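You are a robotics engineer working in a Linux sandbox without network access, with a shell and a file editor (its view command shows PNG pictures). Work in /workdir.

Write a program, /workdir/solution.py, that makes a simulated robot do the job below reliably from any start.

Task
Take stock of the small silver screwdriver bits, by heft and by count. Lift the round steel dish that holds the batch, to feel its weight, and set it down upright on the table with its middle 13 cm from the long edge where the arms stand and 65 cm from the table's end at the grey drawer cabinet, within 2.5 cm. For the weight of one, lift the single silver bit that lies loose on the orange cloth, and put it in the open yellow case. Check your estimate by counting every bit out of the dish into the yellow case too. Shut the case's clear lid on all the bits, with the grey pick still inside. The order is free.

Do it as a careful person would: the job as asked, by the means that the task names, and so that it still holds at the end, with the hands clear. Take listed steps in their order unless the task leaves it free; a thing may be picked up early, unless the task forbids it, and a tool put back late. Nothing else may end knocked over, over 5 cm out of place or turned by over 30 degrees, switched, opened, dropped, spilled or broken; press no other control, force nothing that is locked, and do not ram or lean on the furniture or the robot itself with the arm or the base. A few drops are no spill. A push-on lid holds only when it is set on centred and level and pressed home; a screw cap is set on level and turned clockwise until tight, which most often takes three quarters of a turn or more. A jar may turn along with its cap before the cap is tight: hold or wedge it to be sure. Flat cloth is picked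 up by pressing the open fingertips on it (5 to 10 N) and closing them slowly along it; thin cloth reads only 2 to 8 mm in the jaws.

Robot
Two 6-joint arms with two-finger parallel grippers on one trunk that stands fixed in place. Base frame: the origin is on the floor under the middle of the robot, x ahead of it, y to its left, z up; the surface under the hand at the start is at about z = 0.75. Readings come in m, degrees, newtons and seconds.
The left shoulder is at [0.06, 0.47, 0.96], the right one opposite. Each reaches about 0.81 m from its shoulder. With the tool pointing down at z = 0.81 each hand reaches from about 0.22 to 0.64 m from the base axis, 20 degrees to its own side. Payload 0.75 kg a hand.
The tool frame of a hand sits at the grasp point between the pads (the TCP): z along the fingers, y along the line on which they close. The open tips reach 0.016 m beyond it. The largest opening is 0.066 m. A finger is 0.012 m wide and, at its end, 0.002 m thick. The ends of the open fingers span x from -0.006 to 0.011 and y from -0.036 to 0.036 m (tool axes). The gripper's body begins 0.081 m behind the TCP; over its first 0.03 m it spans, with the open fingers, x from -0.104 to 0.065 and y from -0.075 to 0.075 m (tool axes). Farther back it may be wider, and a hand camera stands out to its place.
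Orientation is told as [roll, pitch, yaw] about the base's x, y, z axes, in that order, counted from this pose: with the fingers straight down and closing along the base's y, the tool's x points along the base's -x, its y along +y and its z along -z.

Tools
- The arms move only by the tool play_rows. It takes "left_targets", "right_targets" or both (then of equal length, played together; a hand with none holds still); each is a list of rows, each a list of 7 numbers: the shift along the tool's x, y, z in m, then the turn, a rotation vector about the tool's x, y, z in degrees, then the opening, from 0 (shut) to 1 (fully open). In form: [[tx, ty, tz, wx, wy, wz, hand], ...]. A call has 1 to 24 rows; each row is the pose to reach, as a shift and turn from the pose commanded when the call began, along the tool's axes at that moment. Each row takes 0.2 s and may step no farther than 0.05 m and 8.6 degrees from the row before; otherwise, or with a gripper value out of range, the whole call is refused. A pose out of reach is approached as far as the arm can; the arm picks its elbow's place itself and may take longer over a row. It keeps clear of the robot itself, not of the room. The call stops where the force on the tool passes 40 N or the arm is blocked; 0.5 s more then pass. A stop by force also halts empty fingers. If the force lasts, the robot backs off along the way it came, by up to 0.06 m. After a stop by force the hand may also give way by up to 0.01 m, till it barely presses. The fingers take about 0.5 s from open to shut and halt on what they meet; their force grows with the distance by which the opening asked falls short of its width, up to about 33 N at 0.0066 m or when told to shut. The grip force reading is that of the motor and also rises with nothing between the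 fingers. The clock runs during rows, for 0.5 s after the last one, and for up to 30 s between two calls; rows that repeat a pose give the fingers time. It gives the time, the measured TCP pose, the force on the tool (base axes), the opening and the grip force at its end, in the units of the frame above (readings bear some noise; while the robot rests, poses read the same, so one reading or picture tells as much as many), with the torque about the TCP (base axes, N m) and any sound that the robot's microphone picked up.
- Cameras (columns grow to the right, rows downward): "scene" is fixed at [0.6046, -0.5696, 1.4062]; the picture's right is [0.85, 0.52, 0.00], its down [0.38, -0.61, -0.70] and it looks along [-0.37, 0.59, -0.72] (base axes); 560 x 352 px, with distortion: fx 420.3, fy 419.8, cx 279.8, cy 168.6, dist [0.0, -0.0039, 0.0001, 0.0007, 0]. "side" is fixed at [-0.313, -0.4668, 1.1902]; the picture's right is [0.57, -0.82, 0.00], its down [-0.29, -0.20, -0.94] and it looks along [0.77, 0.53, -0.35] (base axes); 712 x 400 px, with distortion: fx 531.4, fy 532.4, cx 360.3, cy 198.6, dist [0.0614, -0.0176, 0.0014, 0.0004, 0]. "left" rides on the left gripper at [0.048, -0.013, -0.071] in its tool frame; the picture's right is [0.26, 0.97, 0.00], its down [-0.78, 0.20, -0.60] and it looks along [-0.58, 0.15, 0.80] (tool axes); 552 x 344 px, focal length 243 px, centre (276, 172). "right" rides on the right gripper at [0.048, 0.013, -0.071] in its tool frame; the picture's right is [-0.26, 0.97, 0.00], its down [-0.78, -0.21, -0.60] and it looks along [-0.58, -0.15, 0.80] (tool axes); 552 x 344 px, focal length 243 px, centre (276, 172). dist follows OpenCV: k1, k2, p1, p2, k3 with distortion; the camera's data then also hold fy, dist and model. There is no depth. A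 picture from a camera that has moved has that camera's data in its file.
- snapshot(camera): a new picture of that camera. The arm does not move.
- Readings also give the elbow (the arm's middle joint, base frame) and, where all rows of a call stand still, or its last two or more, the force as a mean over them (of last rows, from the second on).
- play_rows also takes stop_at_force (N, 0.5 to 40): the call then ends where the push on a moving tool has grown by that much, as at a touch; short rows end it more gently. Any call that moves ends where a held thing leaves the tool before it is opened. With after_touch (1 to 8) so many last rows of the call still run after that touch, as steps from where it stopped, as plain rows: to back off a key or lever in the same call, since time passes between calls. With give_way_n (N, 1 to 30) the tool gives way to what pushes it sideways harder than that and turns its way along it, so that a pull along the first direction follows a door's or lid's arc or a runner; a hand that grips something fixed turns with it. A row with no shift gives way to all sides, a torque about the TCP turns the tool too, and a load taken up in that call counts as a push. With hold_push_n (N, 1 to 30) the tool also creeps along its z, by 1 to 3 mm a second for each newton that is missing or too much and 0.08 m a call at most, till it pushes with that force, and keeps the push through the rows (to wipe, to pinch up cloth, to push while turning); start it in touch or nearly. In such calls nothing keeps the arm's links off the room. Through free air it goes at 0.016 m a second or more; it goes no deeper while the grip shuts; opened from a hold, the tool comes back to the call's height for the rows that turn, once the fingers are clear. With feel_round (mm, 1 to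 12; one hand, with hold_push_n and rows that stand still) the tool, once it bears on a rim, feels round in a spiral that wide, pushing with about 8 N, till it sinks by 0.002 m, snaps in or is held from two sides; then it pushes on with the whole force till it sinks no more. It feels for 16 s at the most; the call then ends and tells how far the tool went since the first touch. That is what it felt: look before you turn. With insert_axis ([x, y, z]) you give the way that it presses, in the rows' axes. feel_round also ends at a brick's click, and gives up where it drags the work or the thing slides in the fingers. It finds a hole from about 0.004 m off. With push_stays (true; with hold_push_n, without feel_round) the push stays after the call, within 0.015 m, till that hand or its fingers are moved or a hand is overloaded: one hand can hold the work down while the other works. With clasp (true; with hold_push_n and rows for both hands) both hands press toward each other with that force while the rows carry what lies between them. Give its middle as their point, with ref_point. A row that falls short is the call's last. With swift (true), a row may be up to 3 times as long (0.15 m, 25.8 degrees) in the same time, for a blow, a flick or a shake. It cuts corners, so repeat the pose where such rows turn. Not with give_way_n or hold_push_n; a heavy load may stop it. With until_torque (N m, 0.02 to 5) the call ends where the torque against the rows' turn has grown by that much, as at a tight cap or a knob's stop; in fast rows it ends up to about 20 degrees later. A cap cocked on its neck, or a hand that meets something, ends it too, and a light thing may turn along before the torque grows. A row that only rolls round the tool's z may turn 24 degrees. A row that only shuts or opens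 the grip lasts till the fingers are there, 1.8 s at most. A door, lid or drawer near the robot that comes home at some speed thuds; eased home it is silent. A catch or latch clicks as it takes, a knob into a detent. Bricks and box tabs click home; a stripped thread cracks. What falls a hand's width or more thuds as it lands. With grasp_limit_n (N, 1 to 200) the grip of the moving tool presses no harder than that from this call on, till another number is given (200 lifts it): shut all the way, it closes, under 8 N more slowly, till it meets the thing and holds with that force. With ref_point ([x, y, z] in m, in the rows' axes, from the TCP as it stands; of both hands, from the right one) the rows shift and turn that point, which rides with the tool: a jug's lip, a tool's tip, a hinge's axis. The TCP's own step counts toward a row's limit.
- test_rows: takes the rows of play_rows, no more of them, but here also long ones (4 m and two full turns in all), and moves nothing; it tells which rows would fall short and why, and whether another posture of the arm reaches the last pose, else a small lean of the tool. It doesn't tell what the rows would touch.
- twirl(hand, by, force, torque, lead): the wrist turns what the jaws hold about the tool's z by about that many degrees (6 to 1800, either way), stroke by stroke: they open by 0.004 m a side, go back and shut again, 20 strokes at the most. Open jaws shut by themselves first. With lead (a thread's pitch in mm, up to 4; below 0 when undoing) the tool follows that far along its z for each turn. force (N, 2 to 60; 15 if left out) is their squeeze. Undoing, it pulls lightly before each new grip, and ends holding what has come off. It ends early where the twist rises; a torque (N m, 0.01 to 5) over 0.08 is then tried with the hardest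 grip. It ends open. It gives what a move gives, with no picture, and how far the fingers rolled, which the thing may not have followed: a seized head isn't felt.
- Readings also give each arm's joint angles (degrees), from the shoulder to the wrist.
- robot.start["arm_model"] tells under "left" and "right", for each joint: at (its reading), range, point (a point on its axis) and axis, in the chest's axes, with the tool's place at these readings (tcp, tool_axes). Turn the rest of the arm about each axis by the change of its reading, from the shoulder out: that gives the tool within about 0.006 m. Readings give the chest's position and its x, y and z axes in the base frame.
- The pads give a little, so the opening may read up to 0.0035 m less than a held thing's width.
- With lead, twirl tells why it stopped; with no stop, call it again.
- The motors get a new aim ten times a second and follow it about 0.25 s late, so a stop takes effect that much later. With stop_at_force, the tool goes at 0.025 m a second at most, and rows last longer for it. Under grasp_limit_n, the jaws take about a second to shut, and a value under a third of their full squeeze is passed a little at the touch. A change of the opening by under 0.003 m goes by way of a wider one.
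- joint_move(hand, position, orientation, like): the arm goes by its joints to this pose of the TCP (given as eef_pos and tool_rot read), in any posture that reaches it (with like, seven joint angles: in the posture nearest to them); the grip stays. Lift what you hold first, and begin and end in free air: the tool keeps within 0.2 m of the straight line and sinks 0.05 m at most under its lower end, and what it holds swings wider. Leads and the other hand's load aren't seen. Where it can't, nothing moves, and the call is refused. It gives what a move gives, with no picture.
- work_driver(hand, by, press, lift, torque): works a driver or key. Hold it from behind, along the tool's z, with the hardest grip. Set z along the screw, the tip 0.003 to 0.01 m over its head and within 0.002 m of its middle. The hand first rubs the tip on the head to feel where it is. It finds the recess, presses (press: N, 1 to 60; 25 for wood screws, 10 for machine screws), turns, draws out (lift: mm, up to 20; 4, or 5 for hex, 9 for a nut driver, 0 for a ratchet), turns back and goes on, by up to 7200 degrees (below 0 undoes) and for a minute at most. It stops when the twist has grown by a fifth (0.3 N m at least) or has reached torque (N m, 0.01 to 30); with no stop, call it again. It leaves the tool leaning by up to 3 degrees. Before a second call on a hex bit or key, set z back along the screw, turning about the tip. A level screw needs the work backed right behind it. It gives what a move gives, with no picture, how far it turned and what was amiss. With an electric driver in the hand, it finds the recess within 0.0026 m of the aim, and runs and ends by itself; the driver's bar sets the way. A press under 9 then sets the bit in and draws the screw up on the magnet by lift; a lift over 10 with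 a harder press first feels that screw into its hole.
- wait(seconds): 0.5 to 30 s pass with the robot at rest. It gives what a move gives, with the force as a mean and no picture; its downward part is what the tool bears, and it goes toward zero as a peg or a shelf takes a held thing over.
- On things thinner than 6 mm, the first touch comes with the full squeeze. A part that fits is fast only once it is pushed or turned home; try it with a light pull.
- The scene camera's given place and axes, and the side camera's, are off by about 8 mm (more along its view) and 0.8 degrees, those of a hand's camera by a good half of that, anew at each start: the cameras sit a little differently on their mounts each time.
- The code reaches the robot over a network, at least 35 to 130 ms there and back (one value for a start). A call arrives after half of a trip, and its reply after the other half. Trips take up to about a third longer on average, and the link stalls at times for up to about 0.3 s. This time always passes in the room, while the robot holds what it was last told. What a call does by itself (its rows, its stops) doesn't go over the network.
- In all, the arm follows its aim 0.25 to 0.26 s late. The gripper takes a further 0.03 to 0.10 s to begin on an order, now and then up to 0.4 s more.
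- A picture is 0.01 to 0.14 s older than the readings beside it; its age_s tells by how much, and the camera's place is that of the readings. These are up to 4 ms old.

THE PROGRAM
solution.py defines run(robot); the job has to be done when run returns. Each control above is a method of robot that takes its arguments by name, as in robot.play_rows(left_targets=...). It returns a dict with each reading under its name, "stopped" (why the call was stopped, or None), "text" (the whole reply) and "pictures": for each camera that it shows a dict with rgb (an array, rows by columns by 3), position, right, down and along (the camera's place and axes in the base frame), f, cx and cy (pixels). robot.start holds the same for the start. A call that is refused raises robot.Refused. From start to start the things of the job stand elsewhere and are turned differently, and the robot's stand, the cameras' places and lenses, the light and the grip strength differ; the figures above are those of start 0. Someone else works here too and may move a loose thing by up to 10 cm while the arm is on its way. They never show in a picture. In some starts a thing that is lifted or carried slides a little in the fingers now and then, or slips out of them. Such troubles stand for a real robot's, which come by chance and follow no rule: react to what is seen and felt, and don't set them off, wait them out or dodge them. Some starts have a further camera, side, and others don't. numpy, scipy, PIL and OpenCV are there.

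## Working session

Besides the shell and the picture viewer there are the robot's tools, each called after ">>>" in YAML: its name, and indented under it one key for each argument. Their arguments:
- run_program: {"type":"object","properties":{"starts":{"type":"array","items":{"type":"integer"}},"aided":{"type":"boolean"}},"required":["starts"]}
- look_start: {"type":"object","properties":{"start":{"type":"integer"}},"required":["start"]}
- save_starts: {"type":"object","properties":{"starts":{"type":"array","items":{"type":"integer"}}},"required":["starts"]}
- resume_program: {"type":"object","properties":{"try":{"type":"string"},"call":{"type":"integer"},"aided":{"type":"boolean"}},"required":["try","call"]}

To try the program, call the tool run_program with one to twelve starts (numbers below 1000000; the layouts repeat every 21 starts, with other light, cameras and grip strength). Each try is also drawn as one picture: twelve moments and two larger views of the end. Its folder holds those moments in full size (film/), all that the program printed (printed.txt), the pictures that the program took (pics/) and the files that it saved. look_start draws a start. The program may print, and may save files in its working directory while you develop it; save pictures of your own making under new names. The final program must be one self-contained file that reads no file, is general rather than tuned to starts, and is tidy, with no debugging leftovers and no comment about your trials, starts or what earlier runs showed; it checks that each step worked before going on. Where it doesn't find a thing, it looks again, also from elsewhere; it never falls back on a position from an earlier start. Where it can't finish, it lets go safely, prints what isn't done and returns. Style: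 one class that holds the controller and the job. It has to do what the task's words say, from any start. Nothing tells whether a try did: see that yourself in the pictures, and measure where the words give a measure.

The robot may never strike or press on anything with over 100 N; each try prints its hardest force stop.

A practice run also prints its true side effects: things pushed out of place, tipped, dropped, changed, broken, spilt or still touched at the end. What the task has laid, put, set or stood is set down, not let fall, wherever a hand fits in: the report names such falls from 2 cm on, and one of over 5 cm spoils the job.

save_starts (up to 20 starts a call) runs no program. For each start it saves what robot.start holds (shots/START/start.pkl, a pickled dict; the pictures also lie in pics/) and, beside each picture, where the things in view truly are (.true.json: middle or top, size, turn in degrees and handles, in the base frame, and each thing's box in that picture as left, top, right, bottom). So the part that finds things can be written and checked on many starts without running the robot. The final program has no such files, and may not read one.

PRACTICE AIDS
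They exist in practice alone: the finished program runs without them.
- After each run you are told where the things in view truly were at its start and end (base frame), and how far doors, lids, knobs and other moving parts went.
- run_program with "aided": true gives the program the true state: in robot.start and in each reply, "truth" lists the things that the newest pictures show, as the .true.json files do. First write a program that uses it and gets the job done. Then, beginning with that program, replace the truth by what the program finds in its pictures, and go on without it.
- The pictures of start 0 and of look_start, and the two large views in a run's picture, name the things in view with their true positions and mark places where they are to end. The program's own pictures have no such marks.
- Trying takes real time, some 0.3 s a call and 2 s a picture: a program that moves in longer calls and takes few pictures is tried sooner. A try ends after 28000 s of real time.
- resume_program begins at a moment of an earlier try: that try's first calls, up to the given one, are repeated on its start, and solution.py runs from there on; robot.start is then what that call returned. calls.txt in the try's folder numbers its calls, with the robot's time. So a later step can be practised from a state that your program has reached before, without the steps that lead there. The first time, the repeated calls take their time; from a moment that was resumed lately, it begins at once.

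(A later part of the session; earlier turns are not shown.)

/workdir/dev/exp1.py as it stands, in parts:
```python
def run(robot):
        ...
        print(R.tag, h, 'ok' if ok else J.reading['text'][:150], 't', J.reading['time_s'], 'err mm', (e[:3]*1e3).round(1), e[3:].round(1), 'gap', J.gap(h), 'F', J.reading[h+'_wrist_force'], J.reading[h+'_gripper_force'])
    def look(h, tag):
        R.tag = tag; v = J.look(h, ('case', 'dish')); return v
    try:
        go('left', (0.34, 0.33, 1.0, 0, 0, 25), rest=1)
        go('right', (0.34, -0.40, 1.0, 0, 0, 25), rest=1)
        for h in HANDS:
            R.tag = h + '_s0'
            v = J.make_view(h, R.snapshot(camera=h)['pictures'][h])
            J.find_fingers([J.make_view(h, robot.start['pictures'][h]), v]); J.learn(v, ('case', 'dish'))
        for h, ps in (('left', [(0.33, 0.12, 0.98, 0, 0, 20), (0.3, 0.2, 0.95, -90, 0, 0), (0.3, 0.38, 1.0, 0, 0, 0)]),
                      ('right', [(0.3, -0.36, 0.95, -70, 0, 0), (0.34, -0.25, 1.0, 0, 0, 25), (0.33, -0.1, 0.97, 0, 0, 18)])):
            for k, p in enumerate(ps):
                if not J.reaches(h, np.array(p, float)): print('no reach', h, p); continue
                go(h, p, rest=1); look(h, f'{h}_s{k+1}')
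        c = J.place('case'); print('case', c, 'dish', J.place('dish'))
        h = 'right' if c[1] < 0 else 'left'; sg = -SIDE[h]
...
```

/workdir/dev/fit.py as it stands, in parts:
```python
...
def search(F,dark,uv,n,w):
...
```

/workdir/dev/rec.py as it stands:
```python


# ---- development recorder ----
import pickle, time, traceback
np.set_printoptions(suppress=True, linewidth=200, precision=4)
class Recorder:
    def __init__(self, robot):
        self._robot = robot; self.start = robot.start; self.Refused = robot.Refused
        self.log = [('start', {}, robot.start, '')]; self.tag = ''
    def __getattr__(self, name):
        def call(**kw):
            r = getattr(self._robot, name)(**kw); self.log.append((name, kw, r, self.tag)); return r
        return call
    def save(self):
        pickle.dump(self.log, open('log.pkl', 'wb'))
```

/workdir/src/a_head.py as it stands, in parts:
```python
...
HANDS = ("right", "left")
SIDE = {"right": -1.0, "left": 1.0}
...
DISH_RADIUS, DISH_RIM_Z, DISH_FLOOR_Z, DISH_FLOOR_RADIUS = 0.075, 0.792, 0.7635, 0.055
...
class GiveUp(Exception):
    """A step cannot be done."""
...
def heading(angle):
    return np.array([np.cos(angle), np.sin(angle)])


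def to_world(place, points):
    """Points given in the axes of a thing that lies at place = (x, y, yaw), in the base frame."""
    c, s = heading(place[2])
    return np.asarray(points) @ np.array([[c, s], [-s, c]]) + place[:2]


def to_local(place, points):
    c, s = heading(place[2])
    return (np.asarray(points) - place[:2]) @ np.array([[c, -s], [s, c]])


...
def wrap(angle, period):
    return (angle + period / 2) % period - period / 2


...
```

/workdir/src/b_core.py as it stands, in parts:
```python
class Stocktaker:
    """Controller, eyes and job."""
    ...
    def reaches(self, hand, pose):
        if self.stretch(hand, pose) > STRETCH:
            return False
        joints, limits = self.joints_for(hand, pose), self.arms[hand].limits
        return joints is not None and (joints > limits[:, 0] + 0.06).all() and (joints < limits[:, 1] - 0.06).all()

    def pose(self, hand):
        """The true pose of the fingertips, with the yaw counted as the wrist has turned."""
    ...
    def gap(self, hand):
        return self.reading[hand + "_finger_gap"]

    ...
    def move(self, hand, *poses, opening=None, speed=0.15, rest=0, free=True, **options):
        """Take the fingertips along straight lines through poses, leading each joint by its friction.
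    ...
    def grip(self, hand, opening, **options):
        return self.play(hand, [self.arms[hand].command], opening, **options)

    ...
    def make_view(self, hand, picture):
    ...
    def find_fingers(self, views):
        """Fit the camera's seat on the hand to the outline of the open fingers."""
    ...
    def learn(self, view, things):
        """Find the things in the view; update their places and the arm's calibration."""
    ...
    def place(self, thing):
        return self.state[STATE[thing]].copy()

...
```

```bash
cd /workdir && cat > dev/pics.py <<'EOF'
# usage: pics.py out ncols scale run:tagpattern ...   (contact sheet of logged pictures)
import sys,pickle,cv2,numpy as np,re
out,n,sc=sys.argv[1],int(sys.argv[2]),float(sys.argv[3]);ims=[]
for a in sys.argv[4:]:
    run,pat=a.split(':');L=pickle.load(open(f'runs/{run}/log.pkl','rb'))
    for i,(name,kw,r,tag) in enumerate(L):
        if name=='snapshot' and re.search(pat,f'{tag}#{i}#'):
            im=list(r['pictures'].values())[0]['rgb'][:,:,::-1].copy();im=cv2.resize(im,None,fx=sc,fy=sc,interpolation=cv2.INTER_AREA if sc<1 else cv2.INTER_CUBIC)
            cv2.putText(im,f'{run[4:]} {i} {tag}',(3,14),0,0.5,(0,255,0),1);ims.append(im)
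h=max(i.shape[0] for i in ims);w=max(i.shape[1] for i in ims)
M=np.zeros((h*((len(ims)+n-1)//n),w*n,3),np.uint8)
for k,i in enumerate(ims): M[k//n*h:k//n*h+i.shape[0],k%n*w:k%n*w+i.shape[1]]=i
cv2.imwrite(out,M)
EOF
python dev/pics.py view/a.png 4 0.8 005_start0:_s 005_start8:_s;  python dev/pics.py view/b.png 4 0.8 '005_start0:^[^_]*$'; head -20 runs/005_start0/printed.txt | cut -c1-150
```

```text
 left ok t 2.9 err mm [-0.5  0.6 -0.2] [-0.  -0.8  0.1] gap 0.066 F [-3.6, -0.3, 1.0] 0.1
 right ok t 4.9 err mm [-0.6 -0.3  0.1] [-0.3  0.4 -0.1] gap 0.066 F [-2.0, 1.4, 2.7] 0.1
left_s0 left ok t 8.4 err mm [-1.3 -1.2  1. ] [ 0.2  0.2 -0.1] gap 0.066 F [-13.6, 14.8, -5.5] 0.1
left_s1 left ok t 12.6 err mm [-0.6  0.1  1.4] [ 0.1  0.1 -0.5] gap 0.066 F [10.3, -12.6, 1.6] 0.0
left_s2 left ok t 16.7 err mm [-0.   0.7  0.8] [-0.  -0.7 -0.3] gap 0.066 F [11.6, -5.8, 1.8] 0.0
left_s3 right ok t 20.2 err mm [-0.3 -0.1  2.7] [0.1 1.2 0. ] gap 0.066 F [11.4, 4.3, 2.4] 0.0
right_s1 right ok t 23.5 err mm [ 0.3  0.2 -2.9] [ 0.2 -0.7  0.6] gap 0.066 F [-13.1, -8.9, -5.1] 0.2
right_s2 right ok t 25.7 err mm [ 0.4 -0.1 -1.5] [ 0.2 -0.2 -0.3] gap 0.066 F [-12.9, -14.0, -3.3] 0.0
case [ 0.3859 -0.0619 -0.0563] dish [ 0.3745 -0.235   0.3464]
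right_s3 right ok t 28.2 err mm [ 0.7  0.  -0.5] [-0.4 -0.3  0.2] gap 0.066 F [1.7, 2.0, 4.6] 0.0
near0 right ok t 30.1 err mm [-0.1 -1.3  0.7] [ 0.   0.  -0.2] gap 0.066 F [-10.1, -11.1, 2.6] 0.1
near1 right ok t 33.2 err mm [-0.4 -1.1 -5.8] [-0.  -0.1  0.4] gap 0.066 F [11.0, 16.8, -3.3] 0.0
near2 right ok t 35.9 err mm [1.4 3.2 3.6] [ 0.1 -0.3 -0.5] gap 0.066 F [-7.9, -14.8, 1.8] 0.2
near3 right ok t 37.8 err mm [-1.  -1.5 -0. ] [-0.3  0.1  0.2] gap 0.066 F [-6.7, -15.0, 3.5] 0.0
near4 right ok t 39.7 err mm [-1.1  0.6 -0. ] [0.3 0.3 0.2] gap 0.0178 F [-7.1, -12.7, 4.3] 0.1
over right ok t 41.4 err mm [ 0.6  0.6 -0.2] [-0.  -0.3 -0. ] gap 0.0178 F [1.6, 3.9, 5.0] 0.2
low right ok t 43.1 err mm [1.  0.3 3.8] [-0.   0.  -0.2] gap 0.0182 F [1.7, 2.4, 11.5] 0.8
gap 0.003 32.9 [ 0.3104 -0.0254  0.751  89.4031  0.3324 -0.1221] 0.245, 1.1271]
right joints allow a turn about the tool's z of: [200.0, -140.0]
chest position: [-0.0002, -0.0002, 0.9599]
```

View /workdir/view/a.png

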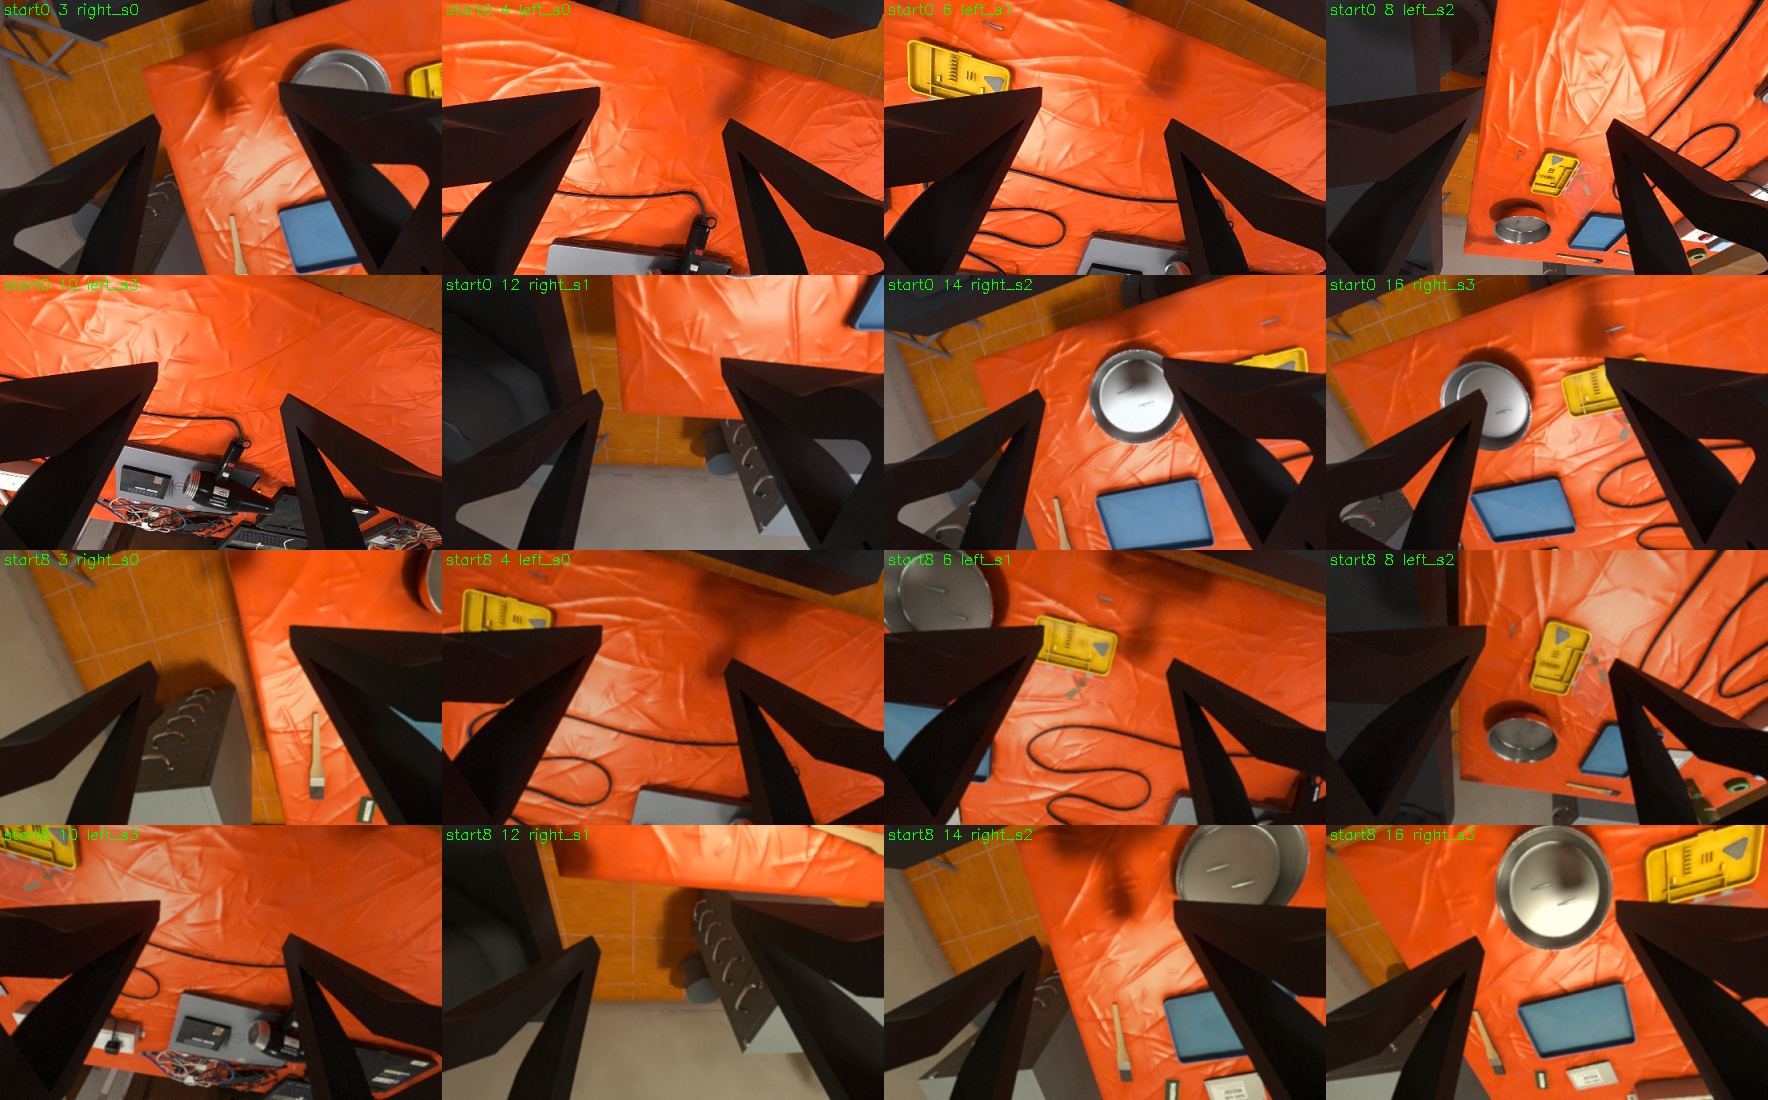

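View /workdir/view/b.png

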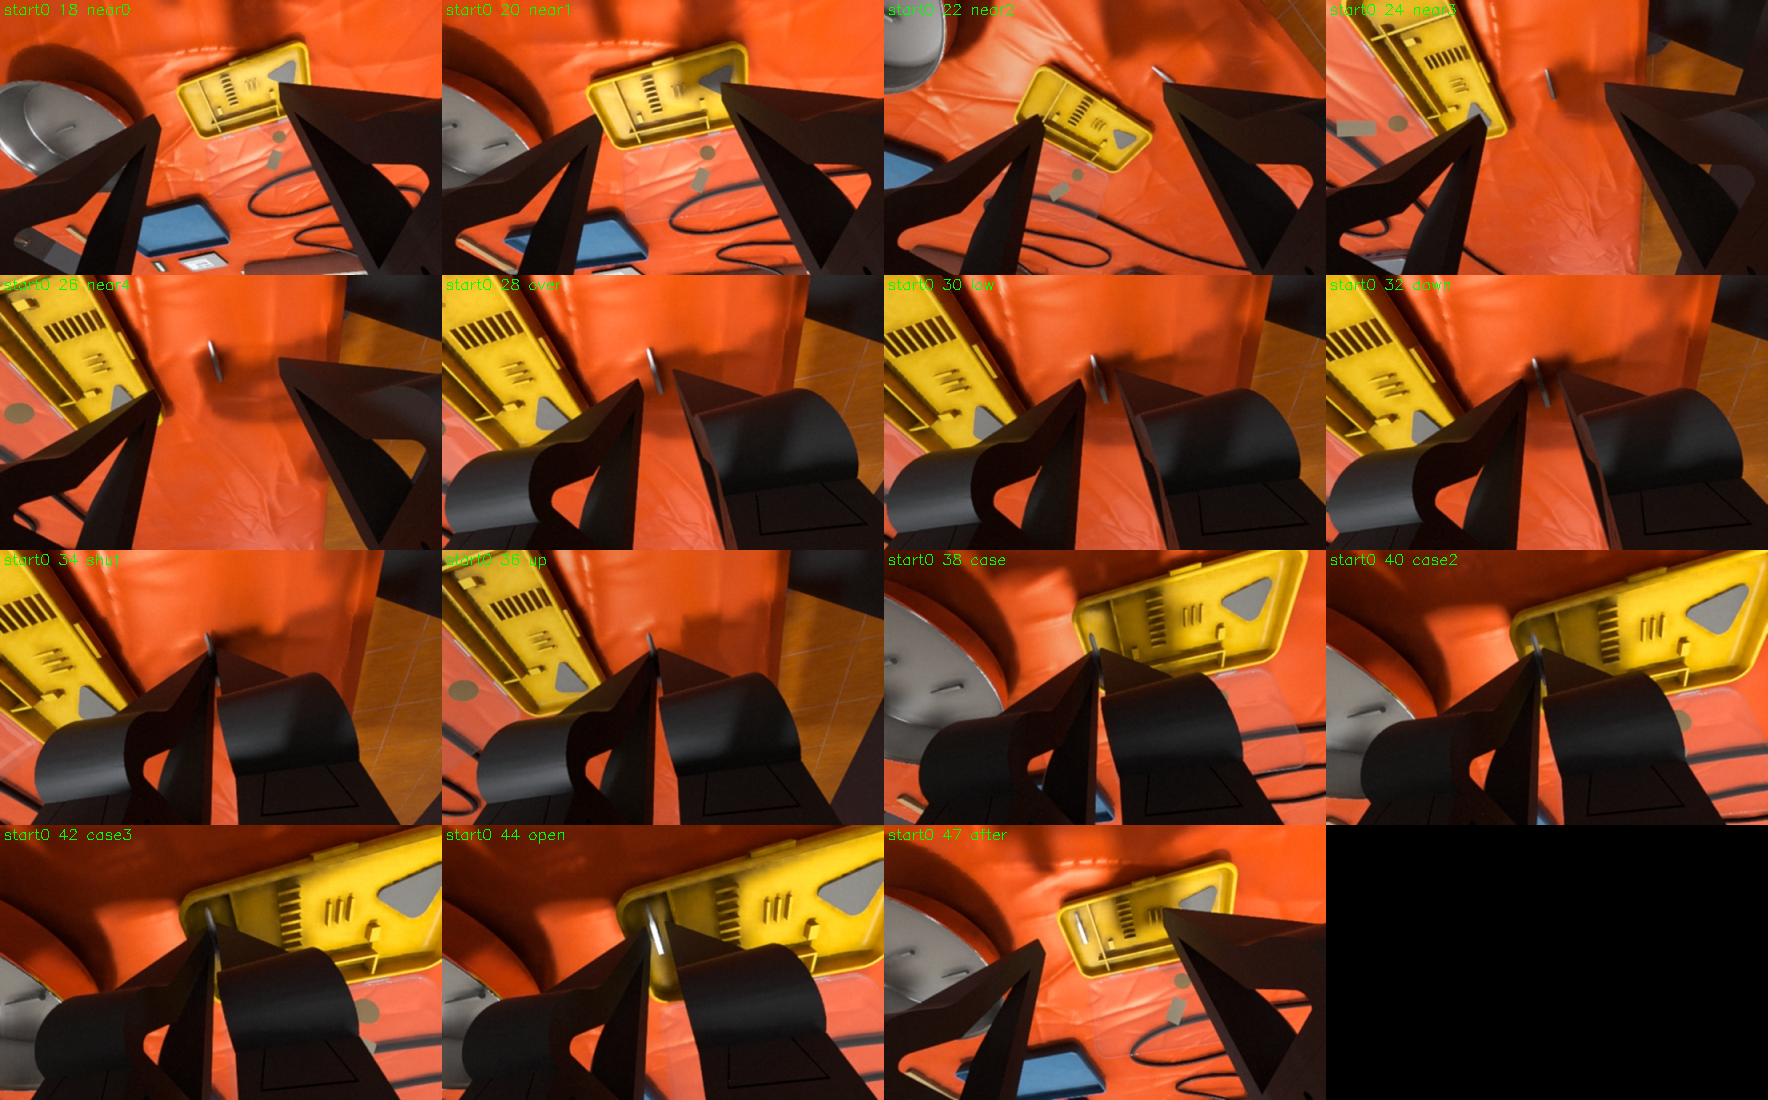

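```bash
cd /workdir && cat > dev/exp2.py <<'EOF'

def run(robot):
    import builtins
    f = open('out.txt', 'w'); print = lambda *a: builtins.print(*a, file=f, flush=True)
    R = Recorder(robot); J = Stocktaker(R)
    def go(h, *ps, **k):
        ok = J.move(h, *[np.array(p, float) for p in ps], **k)
        e = J.pose(h) - ps[-1]
        print(R.tag, h, 'ok' if ok else J.reading['text'][:150], 't', J.reading['time_s'], 'err', (e[:3]*1e3).round(1), e[3:].round(1), 'gap', J.gap(h), 'F', J.reading[h+'_wrist_force'], [(k, v) for k, v in J.reading.items() if 'sound' in k or 'hear' in k])
    def truth(n): return [t for t in [l for l in R.log if l[0]=='snapshot'][-1][2]['truth'] if n in t['name']]
    def look(h, tag, things=('case', 'dish')):
        R.tag = tag; v = J.look(h, things); return v
    def lean(h, p):
        p = np.array(p, float); e = to_local(np.r_[J.arms[h].shoulder[:2], np.radians(p[3])], p[:2]); e /= np.linalg.norm(e)
        for a in range(0, 25, 2):
            q = np.r_[p[:4], a*e[1], -a*e[0]]
            if J.reaches(h, q): return q
        raise GiveUp(str(p))
    try:
        go('left', (0.30, 0.36, 1.0, 0, 0, 20), rest=1)
        go('right', (0.29, -0.28, 1.0, 0, 0, 30), rest=1)
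        for h in HANDS:
            R.tag = h + '_s0'
            v = J.make_view(h, R.snapshot(camera=h)['pictures'][h])
            J.find_fingers([J.make_view(h, robot.start['pictures'][h]), v]); J.learn(v, ('case', 'dish'))
        go('right', (0.28, -0.1, 0.98, 0, 0, 25), rest=1); look('right', 'right_s1')
        c = J.place('case'); print('case', c, 'dish', J.place('dish'))
        h = 'right' if c[1] < 0 else 'left'; sg = -SIDE[h]
        if h == 'left':
            go('right', (0.3, -0.38, 1.0, 0, 0, 0)); go('left', (0.28, 0.12, 0.98, 0, 0, 25), rest=1); look(h, 'left_s1')
        def cp(u, v, z, yaw):
            c = J.place('case'); return lean(h, np.r_[to_world(c, [u, v]), z, np.degrees(c[2]) + yaw])
        for k, a in enumerate([(-0.04, 0, 0.86, 0), (-0.06, -sg*0.02, 0.84, sg*50)]):
            go(h, cp(*a), rest=1); look(h, f'near{k}')
        d0 = np.array([t for t in robot.start['truth'] if 'steel' in t['name']][0]['centre'][:2])
        az = np.radians(110 if h == 'left' else -115); e = heading(az)
        def dp(d, depth, lift=0):
            yaw = np.degrees(az) + (-90 if h == 'left' else 90); s = np.radians(25)
            return np.r_[d + e*(DISH_RADIUS - 0.001 - depth*np.sin(s)), DISH_RIM_Z - depth*np.cos(s) + lift, yaw, -25 if h == 'left' else 25, 0]
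        go(h, dp(J.place('dish')[:2], -0.09), rest=1); look(h, 'd0')
        go(h, dp(J.place('dish')[:2], -0.03), rest=1); look(h, 'd1')
        d = J.place('dish')[:2]
        go(h, dp(d, -0.01), opening=0.03, speed=0.05); go(h, dp(d, 0.02), speed=0.05, rest=1); look(h, 'd2', ())
        J.grip(h, 0.0); print('gap', J.gap(h), J.reading[h+'_gripper_force']); look(h, 'd3', ()); print(truth('steel'))
        go(h, dp(d, 0.02, 0.045), speed=0.05, rest=3, free=False); look(h, 'd4', ()); print(truth('steel'), truth('driver'))
        g = d + [-0.012, 0.35]
        go(h, dp(d + [-0.02, 0.05], 0.02, 0.045), dp(d + [-0.02, 0.2], 0.02, 0.045), speed=0.1, free=False); look(h, 'd5', ()); print(truth('steel'))
        go(h, dp(g, 0.02, 0.045), speed=0.1, free=False); look(h, 'd6', ()); print(truth('steel'))
        go(h, dp(g, 0.02, 0.015), speed=0.04, free=False); look(h, 'd7', ()); print(truth('steel'))
        go(h, dp(g, 0.02, -0.002), speed=0.03, free=False); look(h, 'd8', ()); print(truth('steel'))
        J.grip(h, 0.025); go(h, dp(g, -0.04), speed=0.05); go(h, dp(g, -0.09), opening=0.066, rest=1); look(h, 'd9'); print(truth('steel'), truth('driver'), J.place('dish'))
        if h == 'left':
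            d = J.place('dish')[:2]
            for k, (dx, dy, z, yaw) in enumerate([(-0.03, 0, 0.86, 0), (0, 0.02, 0.84, -45), (0, 0.02, 0.83, -90)]):
                go(h, lean(h, [d[0]+dx, d[1]+dy, z, yaw]), rest=1); look(h, f'b{k}')
            b = truth('driver'); td = np.array(truth('steel')[0]['centre'][:2]); b = [t for t in b if t['centre'][2] > 0.76][0]
            p = J.place('dish')[:2] + b['centre'][:2] - td; yaw = wrap(b['yaw'] + 90, 180) - 90
            go(h, lean(h, [*p, 0.80, yaw]), rest=1); look(h, 'b3')
            go(h, lean(h, [*p, 0.775, yaw]), rest=1, opening=0.018, speed=0.05); look(h, 'b4', ())
            go(h, lean(h, [*p, 0.7605, yaw]), rest=1, speed=0.03, free=False); look(h, 'b5', ())
            J.grip(h, 0.0); print('gap', J.gap(h))
            go(h, lean(h, [*p, 0.81, yaw]), speed=0.05)
            go(h, cp(-0.016, -0.028, 0.80, 0), rest=1); look(h, 'b6'); go(h, cp(-0.016, -0.028, 0.766, 0), rest=1, speed=0.05); look(h, 'b7')
            go(h, cp(-0.016, -0.028, 0.755, 0), speed=0.03, free=False); J.grip(h, 0.009); go(h, cp(-0.016, -0.028, 0.80, 0), speed=0.05)
        go(h, cp(-0.03, 0, 0.86, 0), opening=0.066, rest=1); look(h, 'l0'); print(truth('driver'))
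        def lp(a, r=0.055, off=0.012):
            a = np.radians(a); return cp(0.0365 - r*np.cos(a) + (off + 0.006)*np.sin(a), 0, 0.759 + r*np.sin(a) + off*np.cos(a), 0)
        go(h, cp(0.115, 0, 0.86, 0), opening=0.0); go(h, cp(0.115, 0, 0.80, 0), speed=0.06); look(h, 'l1', ()); print(truth('lid'))
        for a in (120, 100, 80, 60, 40, 20, 5):
            go(h, lp(a + 10), lp(a), speed=0.05); look(h, f'l{a}', ()); print(lp(a), [t['now'] for t in truth('lid')], truth('yellow'))
        for z in (0.774, 0.770, 0.767, 0.764, 0.761, 0.758):
            go(h, cp(-0.026, 0.003, z, 0), speed=0.03, free=False); print(J.reading['text'][:120]); look(h, f'p{z}', ()); print([t['now'] for t in truth('lid')])
        go(h, cp(-0.03, 0, 0.80, 0)); go(h, cp(-0.03, 0, 0.84, 0), opening=0.066, rest=1); look(h, 'end'); print(truth('lid'))
        go(h, cp(-0.09, 0, 0.82, 0), rest=1); look(h, 'end2')
    except Exception:
        traceback.print_exc()
    finally:
        R.save()
EOF
cat src/a_head.py src/b_core.py dev/rec.py dev/exp2.py > solution.py
```

```text
(no output)
```

>>> run_program:
  starts: [0,1]
  aided: true

```text
start 0: the program ran to its end; ended at 68 s after 69 calls; force stops 0; side effects: none; picture: runs/006_start0/film.png
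truly, at the start (base frame, m): steel parts dish middle [0.38, -0.25, 0.771], turned -90.0 degrees; orange work table top [0.69, 0.372, 0.75], turned -90.0 degrees; driver bit middle [0.316, -0.03, 0.752], turned -90.0 degrees; yellow bit case middle [0.399, -0.06, 0.756], turned -90.0 degrees; driver bit middle [0.396, -0.235, 0.766], turned -90.0 degrees; driver bit middle [0.366, -0.265, 0.766], turned -90.0 degrees; bit case lid middle [0.465, -0.06, 0.786], turned to 125.3 degrees (shut 0.0, open 180.0); plastic opening pick middle [0.393, -0.019, 0.755], turned -90.0 degrees; blue parts tray middle [0.62, -0.27, 0.759], turned -87.0 degrees
truly, at the end (base frame, m): steel parts dish middle [0.368, 0.099, 0.771], turned -78.0 degrees; orange work table top [0.69, 0.372, 0.75], turned -90.0 degrees; driver bit middle [0.316, -0.03, 0.752], turned -90.0 degrees; yellow bit case middle [0.373, -0.059, 0.756], turned -91.0 degrees; driver bit middle [0.38, 0.115, 0.766], turned -78.0 degrees; driver bit middle [0.358, 0.08, 0.766], turned -78.0 degrees; bit case lid middle [0.374, -0.059, 0.766], turned to -0.0 degrees (shut 0.0, open 180.0); plastic opening pick middle [0.369, -0.017, 0.755], turned -91.0 degrees; hair dryer cord middle [0.626, 0.108, 0.756]; blue parts tray middle [0.62, -0.27, 0.759], turned -87.0 degrees; dryer heat switch middle [0.599, 0.487, 0.798], slid to -0.0 (shut 0.0, open 0.009); dryer power switch middle [0.626, 0.483, 0.808], slid to -0.0 (shut 0.0, open 0.009)
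truly, parts that move: bit case lid turns from 0 (shut) to 180 (open) degrees: 125.3 at the start, -0 to 125.3 on the way, -0 at the end; dryer heat switch slides from 0 (shut) to 9 (open) mm: -0 at the start, -0 to -0 on the way, -0 at the end; dryer power switch slides from 0 (shut) to 9 (open) mm: -0 at the start, -0 to -0 on the way, -0 at the end; socket box switch turns from -12 (shut) to 12 (open) degrees: 12 at the start, 12 to 12 on the way, 12 at the end

start 1: the program ran to its end; ended at 100 s after 93 calls; force stops 0; side effects: bit case was pushed out of place; picture: runs/006_start1/film.png
truly, at the start (base frame, m): steel parts dish middle [0.38, -0.15, 0.771], turned -90.0 degrees; driver bit middle [0.316, 0.07, 0.752], turned -90.0 degrees; yellow bit case middle [0.399, 0.04, 0.756], turned -90.0 degrees; driver bit middle [0.396, -0.135, 0.766], turned -90.0 degrees; driver bit middle [0.366, -0.165, 0.766], turned -90.0 degrees; bit case lid middle [0.465, 0.04, 0.786], turned to 125.3 degrees (shut 0.0, open 180.0); plastic opening pick middle [0.393, 0.081, 0.755], turned -90.0 degrees; blue parts tray middle [0.62, -0.17, 0.759], turned -87.0 degrees; hair dryer cord middle [0.626, 0.208, 0.756]
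truly, at the end (base frame, m): steel parts dish middle [0.369, 0.195, 0.771], turned -89.0 degrees; driver bit middle [0.209, 0.058, 0.048], turned -74.0 degrees; yellow bit case middle [0.252, 0.042, 0.756], turned -87.0 degrees; driver bit middle [0.239, 0.014, 0.756], turned 3.0 degrees; driver bit middle [0.355, 0.181, 0.766], turned -89.0 degrees; bit case lid middle [0.329, 0.046, 0.761], turned to 166.9 degrees (shut 0.0, open 180.0); plastic opening pick middle [0.247, 0.084, 0.755], turned -86.0 degrees; hair dryer cord middle [0.626, 0.208, 0.756]; blue parts tray middle [0.62, -0.17, 0.759], turned -87.0 degrees; dusting brush middle [0.644, -0.37, 0.754], turned -6.0 degrees
truly, parts that move: bit case lid turns from 0 (shut) to 180 (open) degrees: 125.3 at the start, 116.9 to 166.9 on the way, 166.9 at the end; dryer heat switch slides from 0 (shut) to 9 (open) mm: -0 at the start, -0 to -0 on the way, -0 at the end; dryer power switch slides from 0 (shut) to 9 (open) mm: -0 at the start, -0 to -0 on the way, -0 at the end
```

```bash
cd /workdir && cat runs/006_start1/out.txt | sed "s/'name': //g; s/'size': \[[^]]*\], //g; s/'moves': 'turns', //g" | cut -c1-330
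```

```text
 left ok t 2.4 err [0.2 0.8 0.8] [-0.1 -0.6 -0.7] gap 0.0659 F [13.7, -5.6, 0.8] []
 right ok t 4.5 err [-1.2 -0.2 -0.8] [ 0.   0.7 -0.4] gap 0.0659 F [14.2, 9.0, 0.5] []
left_s0 right ok t 7.9 err [ 1.7  1.5 -0. ] [-0.2 -0.2  0.2] gap 0.0659 F [-13.7, -16.5, -5.5] []
case [0. 0. 0.] dish [ 0.3586 -0.143  -0.7304]
right_s1 right ok t 11.0 err [-2.  -2.   0.1] [-0.2  0.4 -0. ] gap 0.0659 F [13.2, 5.3, 4.8] []
right_s1 left ok t 13.4 err [-1.7 -1.7 -1.3] [-0.2  0.3  0.3] gap 0.0659 F [-14.4, 14.4, -6.0] []
left_s1 left ok t 17.2 err [ 4.5  1.4 -3. ] [-0.   0.3 -1.2] gap 0.0659 F [3.8, 19.3, -0.9] []
near0 left ok t 20.2 err [-0.7 -1.3 -0.3] [ 0.6  0.2 -0.3] gap 0.0659 F [-2.8, -17.0, -1.3] []
near1 left ok t 23.9 err [-0.7  1.6  3.7] [ 0.3 -0.3  0.5] gap 0.0659 F [-10.0, 16.6, 1.2] []
d0 left ok t 25.9 err [ 1.5 -0.7  1.2] [ 0.1 -0.2  0.1] gap 0.0659 F [-9.7, 18.7, 3.2] []
d1 left ok t 27.7 err [-0.6 -0.2 -1.1] [0.1 0.  0.1] gap 0.03 F [-10.7, 18.2, 3.0] []
d1 left ok t 29.1 err [-0.7 -0.  -1.4] [-0.1  0.1 -0. ] gap 0.03 F [-9.9, 19.6, 4.8] []
gap 0.0041 21.5
[{'steel parts dish', 'centre': [0.38, -0.15, 0.773], 'yaw': -90.0, 'tilt': 3, 'foot_top_z': [0.747, 0.8]}]
d3 left ok t 32.8 err [ -3.9   5.3 -18.8] [-0.8  2.1  0. ] gap 0.0037 F [-0.4, 0.4, -13.5] []
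[{'steel parts dish', 'centre': [0.375, -0.144, 0.8], 'yaw': -91.0, 'tilt': 1, 'foot_top_z': [0.776, 0.824]}] [{'driver bit', 'centre': [0.316, 0.07, 0.752], 'yaw': -90.0, 'tilt': 30, 'foot_top_z': [0.749, 0.755]}, {'driver bit', 'centre': [0.391, -0.129, 0.795], 'yaw': -91.0, 'tilt': 29, 'foot_top_z': [0.792, 0.798]}, {'driver 
d4 left ok t 35.8 err [-2.4  1.8 -3.4] [-0.2  0.5  0.3] gap 0.0033 F [11.1, -13.8, -10.2] []
[{'steel parts dish', 'centre': [0.356, 0.052, 0.815], 'yaw': -87.0, 'tilt': 4, 'foot_top_z': [0.786, 0.843]}]
d5 left ok t 38.2 err [-1.5 -2.7  0.1] [ 0.2 -0.5  0.5] gap 0.0033 F [12.0, -8.1, -10.8] []
[{'steel parts dish', 'centre': [0.365, 0.197, 0.82], 'yaw': -87.0, 'tilt': 5, 'foot_top_z': [0.79, 0.85]}]
d6 left ok t 39.8 err [ 0.7 -2.   2.1] [ 0.1 -0.8  0.2] gap 0.0033 F [3.0, -0.6, 3.4] []
[{'steel parts dish', 'centre': [0.367, 0.197, 0.792], 'yaw': -87.0, 'tilt': 6, 'foot_top_z': [0.762, 0.822]}]
d7 left ok t 41.5 err [ 0.1 -1.2  2.2] [ 0.  -0.3  0.1] gap 0.0033 F [0.9, 1.5, 3.0] []
[{'steel parts dish', 'centre': [0.367, 0.197, 0.775], 'yaw': -87.0, 'tilt': 5, 'foot_top_z': [0.745, 0.804]}]
d8 left ok t 44.7 err [-0.8 -2.6  1.8] [-0.1 -0.8 -0.2] gap 0.0255 F [12.3, -6.5, -7.9] []
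d8 left ok t 46.1 err [-2.2  2.6 -0.4] [-0.1  0.3  0. ] gap 0.0655 F [-1.1, -1.2, -11.7] []
[{'steel parts dish', 'centre': [0.366, 0.195, 0.771], 'yaw': -87.0, 'tilt': 0, 'foot_top_z': [0.75, 0.792]}] [{'driver bit', 'centre': [0.316, 0.07, 0.752], 'yaw': -90.0, 'tilt': 30, 'foot_top_z': [0.749, 0.755]}, {'driver bit', 'centre': [0.381, 0.211, 0.766], 'yaw': -87.0, 'tilt': 30, 'foot_top_z': [0.763, 0.769]}, {'driver b
d9 left ok t 48.4 err [ 1.6 -1.4 -0.2] [ 0.3  0.  -0.3] gap 0.0655 F [-10.2, 11.3, -1.5] []
b0 left ok t 51.3 err [ 0.4 -1.3  1.8] [ 0.1 -0.3 -0.2] gap 0.0655 F [-11.1, 7.9, 2.0] []
b1 left ok t 54.1 err [ 1.6 -0.6 -0.5] [-0.3  0.1  0.1] gap 0.0655 F [3.0, -2.2, 7.5] []
b2 left ok t 56.0 err [-2.7  1.  -0.6] [-0.1 -0.   0.2] gap 0.0655 F [-10.8, 8.3, 3.7] []
b3 left ok t 58.0 err [ 0.8  1.2 -0.5] [ 0.2 -0.2  0. ] gap 0.0178 F [-11.8, 8.2, 4.7] []
b4 left ok t 59.6 err [ 1.8 -2.2  4.1] [-0.1  0.4 -0.5] gap 0.0181 F [2.2, -0.3, 12.7] []
gap 0.003
b5 left ok t 62.5 err [ 2.3  1.8 -2.9] [0.2 0.2 0.4] gap 0.003 F [-2.8, 0.2, -9.4] []
b5 left ok t 66.0 err [-3.  -2.   2.2] [-0.3 -0.1  0. ] gap 0.003 F [-15.2, 23.7, 0.2] []
b6 left ok t 68.2 err [ 3.   0.6 -0.1] [ 0.3 -0.3 -0.1] gap 0.003 F [3.1, -6.8, 5.1] []
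b7 left ok t 69.8 err [0.2 0.2 0.4] [-0.2  0.1 -0.2] gap 0.003 F [4.2, -5.9, 5.5] []
b7 left ok t 72.5 err [-2.8  1.6 -8.4] [-0.   1.   0.2] gap 0.0081 F [-2.0, 2.5, -9.3] []
b7 left ok t 74.0 err [1.7 0.6 1.2] [-0.  -0.1 -0. ] gap 0.0659 F [15.6, -22.2, -3.0] []
[{'driver bit', 'centre': [0.316, 0.07, 0.752], 'yaw': -90.0, 'tilt': 30, 'foot_top_z': [0.749, 0.755]}, {'driver bit', 'centre': [0.379, 0.015, 0.756], 'yaw': 0.0, 'tilt': 30, 'foot_top_z': [0.753, 0.759]}, {'driver bit', 'centre': [0.355, 0.181, 0.766], 'yaw': -89.0, 'tilt': 30, 'foot_top_z': [0.763, 0.769]}]
l0 left ok t 76.2 err [-0.5  0.4  1.9] [ 0.1 -0.3  0.3] gap 0.0 F [-23.7, 21.7, -2.9] []
l0 left ok t 78.1 err [ 0.  -0.2  0.9] [-0.3  0.2 -0.1] gap 0.0 F [-22.7, 22.2, 2.1] []
[{'bit case lid', 'centre': [0.463, 0.041, 0.786], 'handles': [[0.483, 0.041, 0.815]], 'axis': [0.01, 1.0, 0.0], 'pivot': [0.436, 0.041, 0.759], 'now': 125.4, 'shut_open': [0.0, 180.0]}]
l1 left ok t 79.9 err [-1.1 -1.1 -3.2] [0.1 0.1 0. ] gap 0.0 F [27.5, -27.2, -3.9] []
[ 0.4694  0.0372  0.8006 -0.6057 -2.8767 -2.7793] [131.5] [{'yellow bit case', 'centre': [0.375, 0.04, 0.756], 'yaw': -88.0, 'tilt': 0, 'foot_top_z': [0.75, 0.763]}]
l120 left ok t 81.3 err [-0.6 -0.2  0.5] [ 0.3 -0.   0.1] gap 0.0 F [24.2, -25.4, -3.1] []
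[ 0.4536  0.0374  0.8111 -0.6057 -1.4651 -1.3614] [124.4] [{'yellow bit case', 'centre': [0.368, 0.04, 0.756], 'yaw': -88.0, 'tilt': 0, 'foot_top_z': [0.75, 0.763]}]
l100 left ok t 82.6 err [1.5 0.5 0.7] [-0.2 -0.1 -0.2] gap 0.0 F [23.4, -25.1, -3.1] []
[ 0.4345  0.0376  0.8152 -0.6057 -0.      0.    ] [121.0] [{'yellow bit case', 'centre': [0.355, 0.039, 0.756], 'yaw': -87.0, 'tilt': 0, 'foot_top_z': [0.75, 0.763]}]
l80 left ok t 84.2 err [-0.1 -0.4  2.6] [-0.1 -0.  -0.2] gap 0.0 F [21.1, -23.8, -2.4] []
[ 0.4144  0.0378  0.8126 -0.6057 -0.      0.    ] [116.9] [{'yellow bit case', 'centre': [0.338, 0.039, 0.756], 'yaw': -88.0, 'tilt': 0, 'foot_top_z': [0.75, 0.763]}]
l60 left ok t 85.8 err [-0.1 -1.2 -0.1] [ 0.4 -0.1 -0.2] gap 0.0 F [19.6, -22.6, -3.7] []
[ 0.3958  0.038   0.8035 -0.6057 -0.      0.    ] [126.3] [{'yellow bit case', 'centre': [0.308, 0.041, 0.756], 'yaw': -90.0, 'tilt': 0, 'foot_top_z': [0.75, 0.763]}]
l40 left ok t 87.4 err [-0.2  1.6 -0.2] [-0.2  0.2  0.2] gap 0.0 F [17.4, -21.1, -4.7] []
[ 0.3808  0.0381  0.7891 -0.6057 -0.      0.    ] [141.3] [{'yellow bit case', 'centre': [0.282, 0.042, 0.756], 'yaw': -89.0, 'tilt': 0, 'foot_top_z': [0.75, 0.763]}]
l20 left ok t 88.8 err [-0.  -1.1 -0.5] [-0.2 -0.4 -0.3] gap 0.0 F [5.7, -5.0, 4.0] []
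[ 0.3731  0.0382  0.7757 -0.6057 -0.      0.    ] [153.8] [{'yellow bit case', 'centre': [0.267, 0.043, 0.756], 'yaw': -91.0, 'tilt': 0, 'foot_top_z': [0.75, 0.763]}]
l5 left ok t 90.0 err [ 0.6 -0.4 -0.5] [ 0.1 -0.   0.2] gap 0.0 F [15.0, -19.2, -5.8] []
time_s: 90.0
left_eef_pos: [0.3744, 0.0401, 0.7905]
left_tool_rot: [-1.8, 0.0, 1.6]
left_wrist_force: [15.0, -19.2, -5.8
[156.8]
p0.774 left ok t 91.1 err [-0.   0.   2.5] [ 0.1  0.2 -0. ] gap 0.0 F [2.7, -3.6, 0.7] []
time_s: 91.1
left_eef_pos: [0.3737, 0.0405, 0.7895]
left_tool_rot: [-1.6, -0.2, 1.6]
left_wrist_force: [2.7, -3.6, 0.7]

[157.7]
p0.77 left ok t 92.1 err [-0.1 -1.3  3.1] [ 0.2 -0.  -0. ] gap 0.0 F [2.9, -3.0, 5.7] []
time_s: 92.1
left_eef_pos: [0.3737, 0.0392, 0.7872]
left_tool_rot: [-1.8, -0.2, 1.7]
left_wrist_force: [2.9, -3.0, 5.7]

[159.5]
p0.767 left ok t 93.3 err [ 0.1 -0.9  3. ] [ 0.1 -0.  -0. ] gap 0.0 F [0.0, -1.8, 4.7] []
time_s: 93.3
left_eef_pos: [0.3739, 0.0396, 0.7841]
left_tool_rot: [-1.8, -0.2, 1.6]
left_wrist_force: [0.0, -1.8, 4.7]

[162.0]
p0.764 left ok t 94.5 err [0.3 0.7 1.6] [0.1 0.2 0.1] gap 0.0 F [-3.0, 3.4, 5.8] []
time_s: 94.5
left_eef_pos: [0.3741, 0.0411, 0.7796]
left_tool_rot: [-1.6, -0.1, 1.6]
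left_wrist_force: [-3.0, 3.4, 5.8]

[165.6]
p0.761 left ok t 95.5 err [0.8 0.1 2.6] [ 0.2  0.1 -0. ] gap 0.0 F [0.6, -0.7, 5.9] []
time_s: 95.5
left_eef_pos: [0.3746, 0.0406, 0.7776]
left_tool_rot: [-1.7, -0.2, 1.7]
left_wrist_force: [0.6, -0.7, 5.9]

[166.8]
p0.758 left ok t 96.7 err [-1.1  1.  -1. ] [0.2 0.3 0.1] gap 0.0 F [-2.0, 3.3, -8.9] []
p0.758 left ok t 98.0 err [-0.4 -0.2  0.5] [-0.3  0.   0. ] gap 0.0659 F [-0.1, -0.1, -9.0] []
[{'bit case lid', 'centre': [0.329, 0.046, 0.761], 'handles': [[0.363, 0.048, 0.77]], 'axis': [-0.05, 1.0, 0.0], 'pivot': [0.291, 0.044, 0.759], 'now': 166.9, 'shut_open': [0.0, 180.0]}]
end left ok t 99.7 err [ 2.1 -2.5  2.9] [ 0.2 -0.1  0.1] gap 0.0659 F [13.0, -19.8, -3.0] []
```

```bash
cd /workdir && sed -n '/^l0/,$p' runs/006_start0/out.txt | sed "s/'name': //g; s/'size': \[[^]]*\], //g; s/'moves': 'turns', //g" | grep -v '^right_' | grep -v '^time' | cut -c1-200; python - <<'EOF'
import pickle
L=pickle.load(open('runs/006_start0/log.pkl','rb'))
for i,(n,kw,r,tag) in enumerate(L):
    if n=='play_rows':
        ks=[k for k in r if not k.startswith(('left','right','chest')) and k not in('time_s','stopped','text','pictures','truth')]
        ex=[l for l in r['text'].split('\n') if not l.startswith(('left','right','chest','time'))]
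        if ks or ex: print(i,tag,{k:r[k] for k in ks},ex)
EOF
python dev/pics.py view/a.png 4 0.8 '006_start0:^(d[0-9]|l[0-9]|p0.76[17]|end)'
```

```text
l0 right ok t 44.0 err [-0.8  0.  -0.3] [0.2 0.2 0.3] gap 0.0 F [-20.0, -17.9, -1.0] []
l0 right ok t 45.7 err [ 2.3 -0.3 -0.4] [-0.  -0.2 -0.2] gap 0.0 F [-21.5, -20.2, 0.7] []
[{'bit case lid', 'centre': [0.465, -0.06, 0.786], 'handles': [[0.484, -0.06, 0.815]], 'axis': [0.0, 1.0, 0.0], 'pivot': [0.437, -0.06, 0.759], 'now': 125.3, 'shut_open': [0.0, 180.0]}]
l1 right ok t 47.5 err [-3.2  2.5 -1.2] [-0.3  0.2  0.3] gap 0.0 F [-19.0, -18.5, -0.3] []
[ 0.4697 -0.0567  0.8006  0.4674  0.      0.    ] [122.1] [{'yellow bit case', 'centre': [0.381, -0.058, 0.756], 'yaw': -90.0, 'tilt': 0, 'foot_top_z': [0.75, 0.763]}]
l120 right ok t 48.7 err [-1.7  0.6 -3.7] [ 0.5 -0.1  0.6] gap 0.0 F [21.2, 22.5, -2.7] []
[ 0.4539 -0.0569  0.8111  0.4674  0.      0.    ] [116.9] [{'yellow bit case', 'centre': [0.374, -0.06, 0.756], 'yaw': -91.0, 'tilt': 0, 'foot_top_z': [0.75, 0.763]}]
l100 right ok t 50.1 err [ 0.  -0.7  0.8] [ 0.4 -0.  -0.1] gap 0.0 F [18.1, 20.2, -3.2] []
[ 0.4348 -0.057   0.8152  0.4674  0.      0.    ] [102.0] [{'yellow bit case', 'centre': [0.373, -0.06, 0.756], 'yaw': -91.0, 'tilt': 0, 'foot_top_z': [0.75, 0.763]}]
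l80 right ok t 51.8 err [-0.6  0.5 -1.1] [-0.2 -0.  -0.1] gap 0.0 F [17.1, 19.0, -4.7] []
[ 0.4147 -0.0572  0.8126  0.4674  0.      0.    ] [84.4] [{'yellow bit case', 'centre': [0.373, -0.06, 0.756], 'yaw': -91.0, 'tilt': 0, 'foot_top_z': [0.75, 0.763]}]
l60 right ok t 53.2 err [-0.3  0.2  1.5] [-0.3  0.2  0.2] gap 0.0 F [15.3, 18.3, -4.6] []
[ 0.3961 -0.0573  0.8035  0.4674  0.      0.    ] [63.2] [{'yellow bit case', 'centre': [0.373, -0.06, 0.756], 'yaw': -91.0, 'tilt': 0, 'foot_top_z': [0.75, 0.763]}]
l40 right ok t 54.8 err [-0.1 -1.  -0.1] [ 0.  -0.1 -0.2] gap 0.0 F [14.6, 17.3, -5.7] []
[ 0.3811 -0.0575  0.7891  0.4674  0.      0.    ] [33.8] [{'yellow bit case', 'centre': [0.373, -0.06, 0.756], 'yaw': -91.0, 'tilt': 0, 'foot_top_z': [0.75, 0.763]}]
l20 right ok t 56.2 err [ 1.8 -1.3  1.7] [-0.   0.2 -0.4] gap 0.0 F [3.2, 3.2, 3.5] []
[ 0.3734 -0.0575  0.7757  0.4674  0.      0.    ] [14.1] [{'yellow bit case', 'centre': [0.373, -0.06, 0.756], 'yaw': -91.0, 'tilt': 0, 'foot_top_z': [0.75, 0.763]}]
l5 right ok t 57.6 err [-0.5 -0.3 -1.2] [-0.2 -0.1 -0.2] gap 0.0 F [3.6, 5.1, 3.8] [('heard', 'click')]
left_eef_pos: [0.3051, 0.3635, 1.0173]
left_tool_rot: [-1.0, 19.2, -0.1]
left_wrist_force: [2.8, -1.3, -1.2
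[0.1]
p0.774 right ok t 58.7 err [-0.7 -0.6  0.4] [ 0.  -0.1 -0.1] gap 0.0 F [-3.8, -4.5, 4.9] []
left_eef_pos: [0.3051, 0.3635, 1.0173]
left_tool_rot: [-1.0, 19.2, -0.1]
left_wrist_force: [2.4, -1.4, -0.2
[0.1]
p0.77 right ok t 59.7 err [-0.1  0.1  1.9] [ 0.1 -0.  -0.2] gap 0.0 F [-10.6, -13.5, 3.5] []
left_eef_pos: [0.305, 0.3635, 1.0174]
left_tool_rot: [-1.0, 19.2, -0.1]
left_wrist_force: [2.2, -1.4, -0.2]
[-0.0]
p0.767 right ok t 60.8 err [0.6 0.9 4.7] [ 0.2  0.1 -0.2] gap 0.0 F [-10.2, -13.2, 7.6] []
left_eef_pos: [0.305, 0.3635, 1.0174]
left_tool_rot: [-1.0, 19.2, -0.1]
left_wrist_force: [2.3, -1.6, -1.3]
[-0.0]
p0.764 right ok t 62.0 err [1.1 1.7 7.8] [ 0.   0.3 -0.3] gap 0.0 F [-2.1, -0.5, 11.4] []
left_eef_pos: [0.3052, 0.3635, 1.0175]
left_tool_rot: [-1.0, 19.2, -0.1]
left_wrist_force: [2.5, 0.0, 0.1]

[-0.0]
p0.761 right ok t 63.2 err [ 1.3  1.9 10.7] [-0.1  0.4 -0.4] gap 0.0 F [-1.9, -1.3, 17.3] []
left_eef_pos: [0.3052, 0.3635, 1.0175]
left_tool_rot: [-1.0, 19.2, -0.1]
left_wrist_force: [2.3, -0.2, -1.0
[-0.0]
p0.758 right ok t 64.4 err [ 1.   1.3 -1.5] [-0.   0.1  0.2] gap 0.0 F [12.5, 14.6, -6.0] []
p0.758 right ok t 65.6 err [-1.1 -0.   0.4] [ 0.1 -0.1 -0.1] gap 0.066 F [0.3, 0.1, -8.0] []
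[{'bit case lid', 'centre': [0.374, -0.059, 0.766], 'handles': [[0.339, -0.058, 0.765]], 'axis': [0.01, 1.0, 0.0], 'pivot': [0.412, -0.059, 0.759], 'now': -0.0, 'shut_open': [0.0, 180.0]}]
end right ok t 67.6 err [-0.9  0.5  0.6] [-0.1  0.1 -0.1] gap 0.066 F [9.3, 15.9, -4.1] []
53 l5 {'heard': 'click'} ['heard: click']
```

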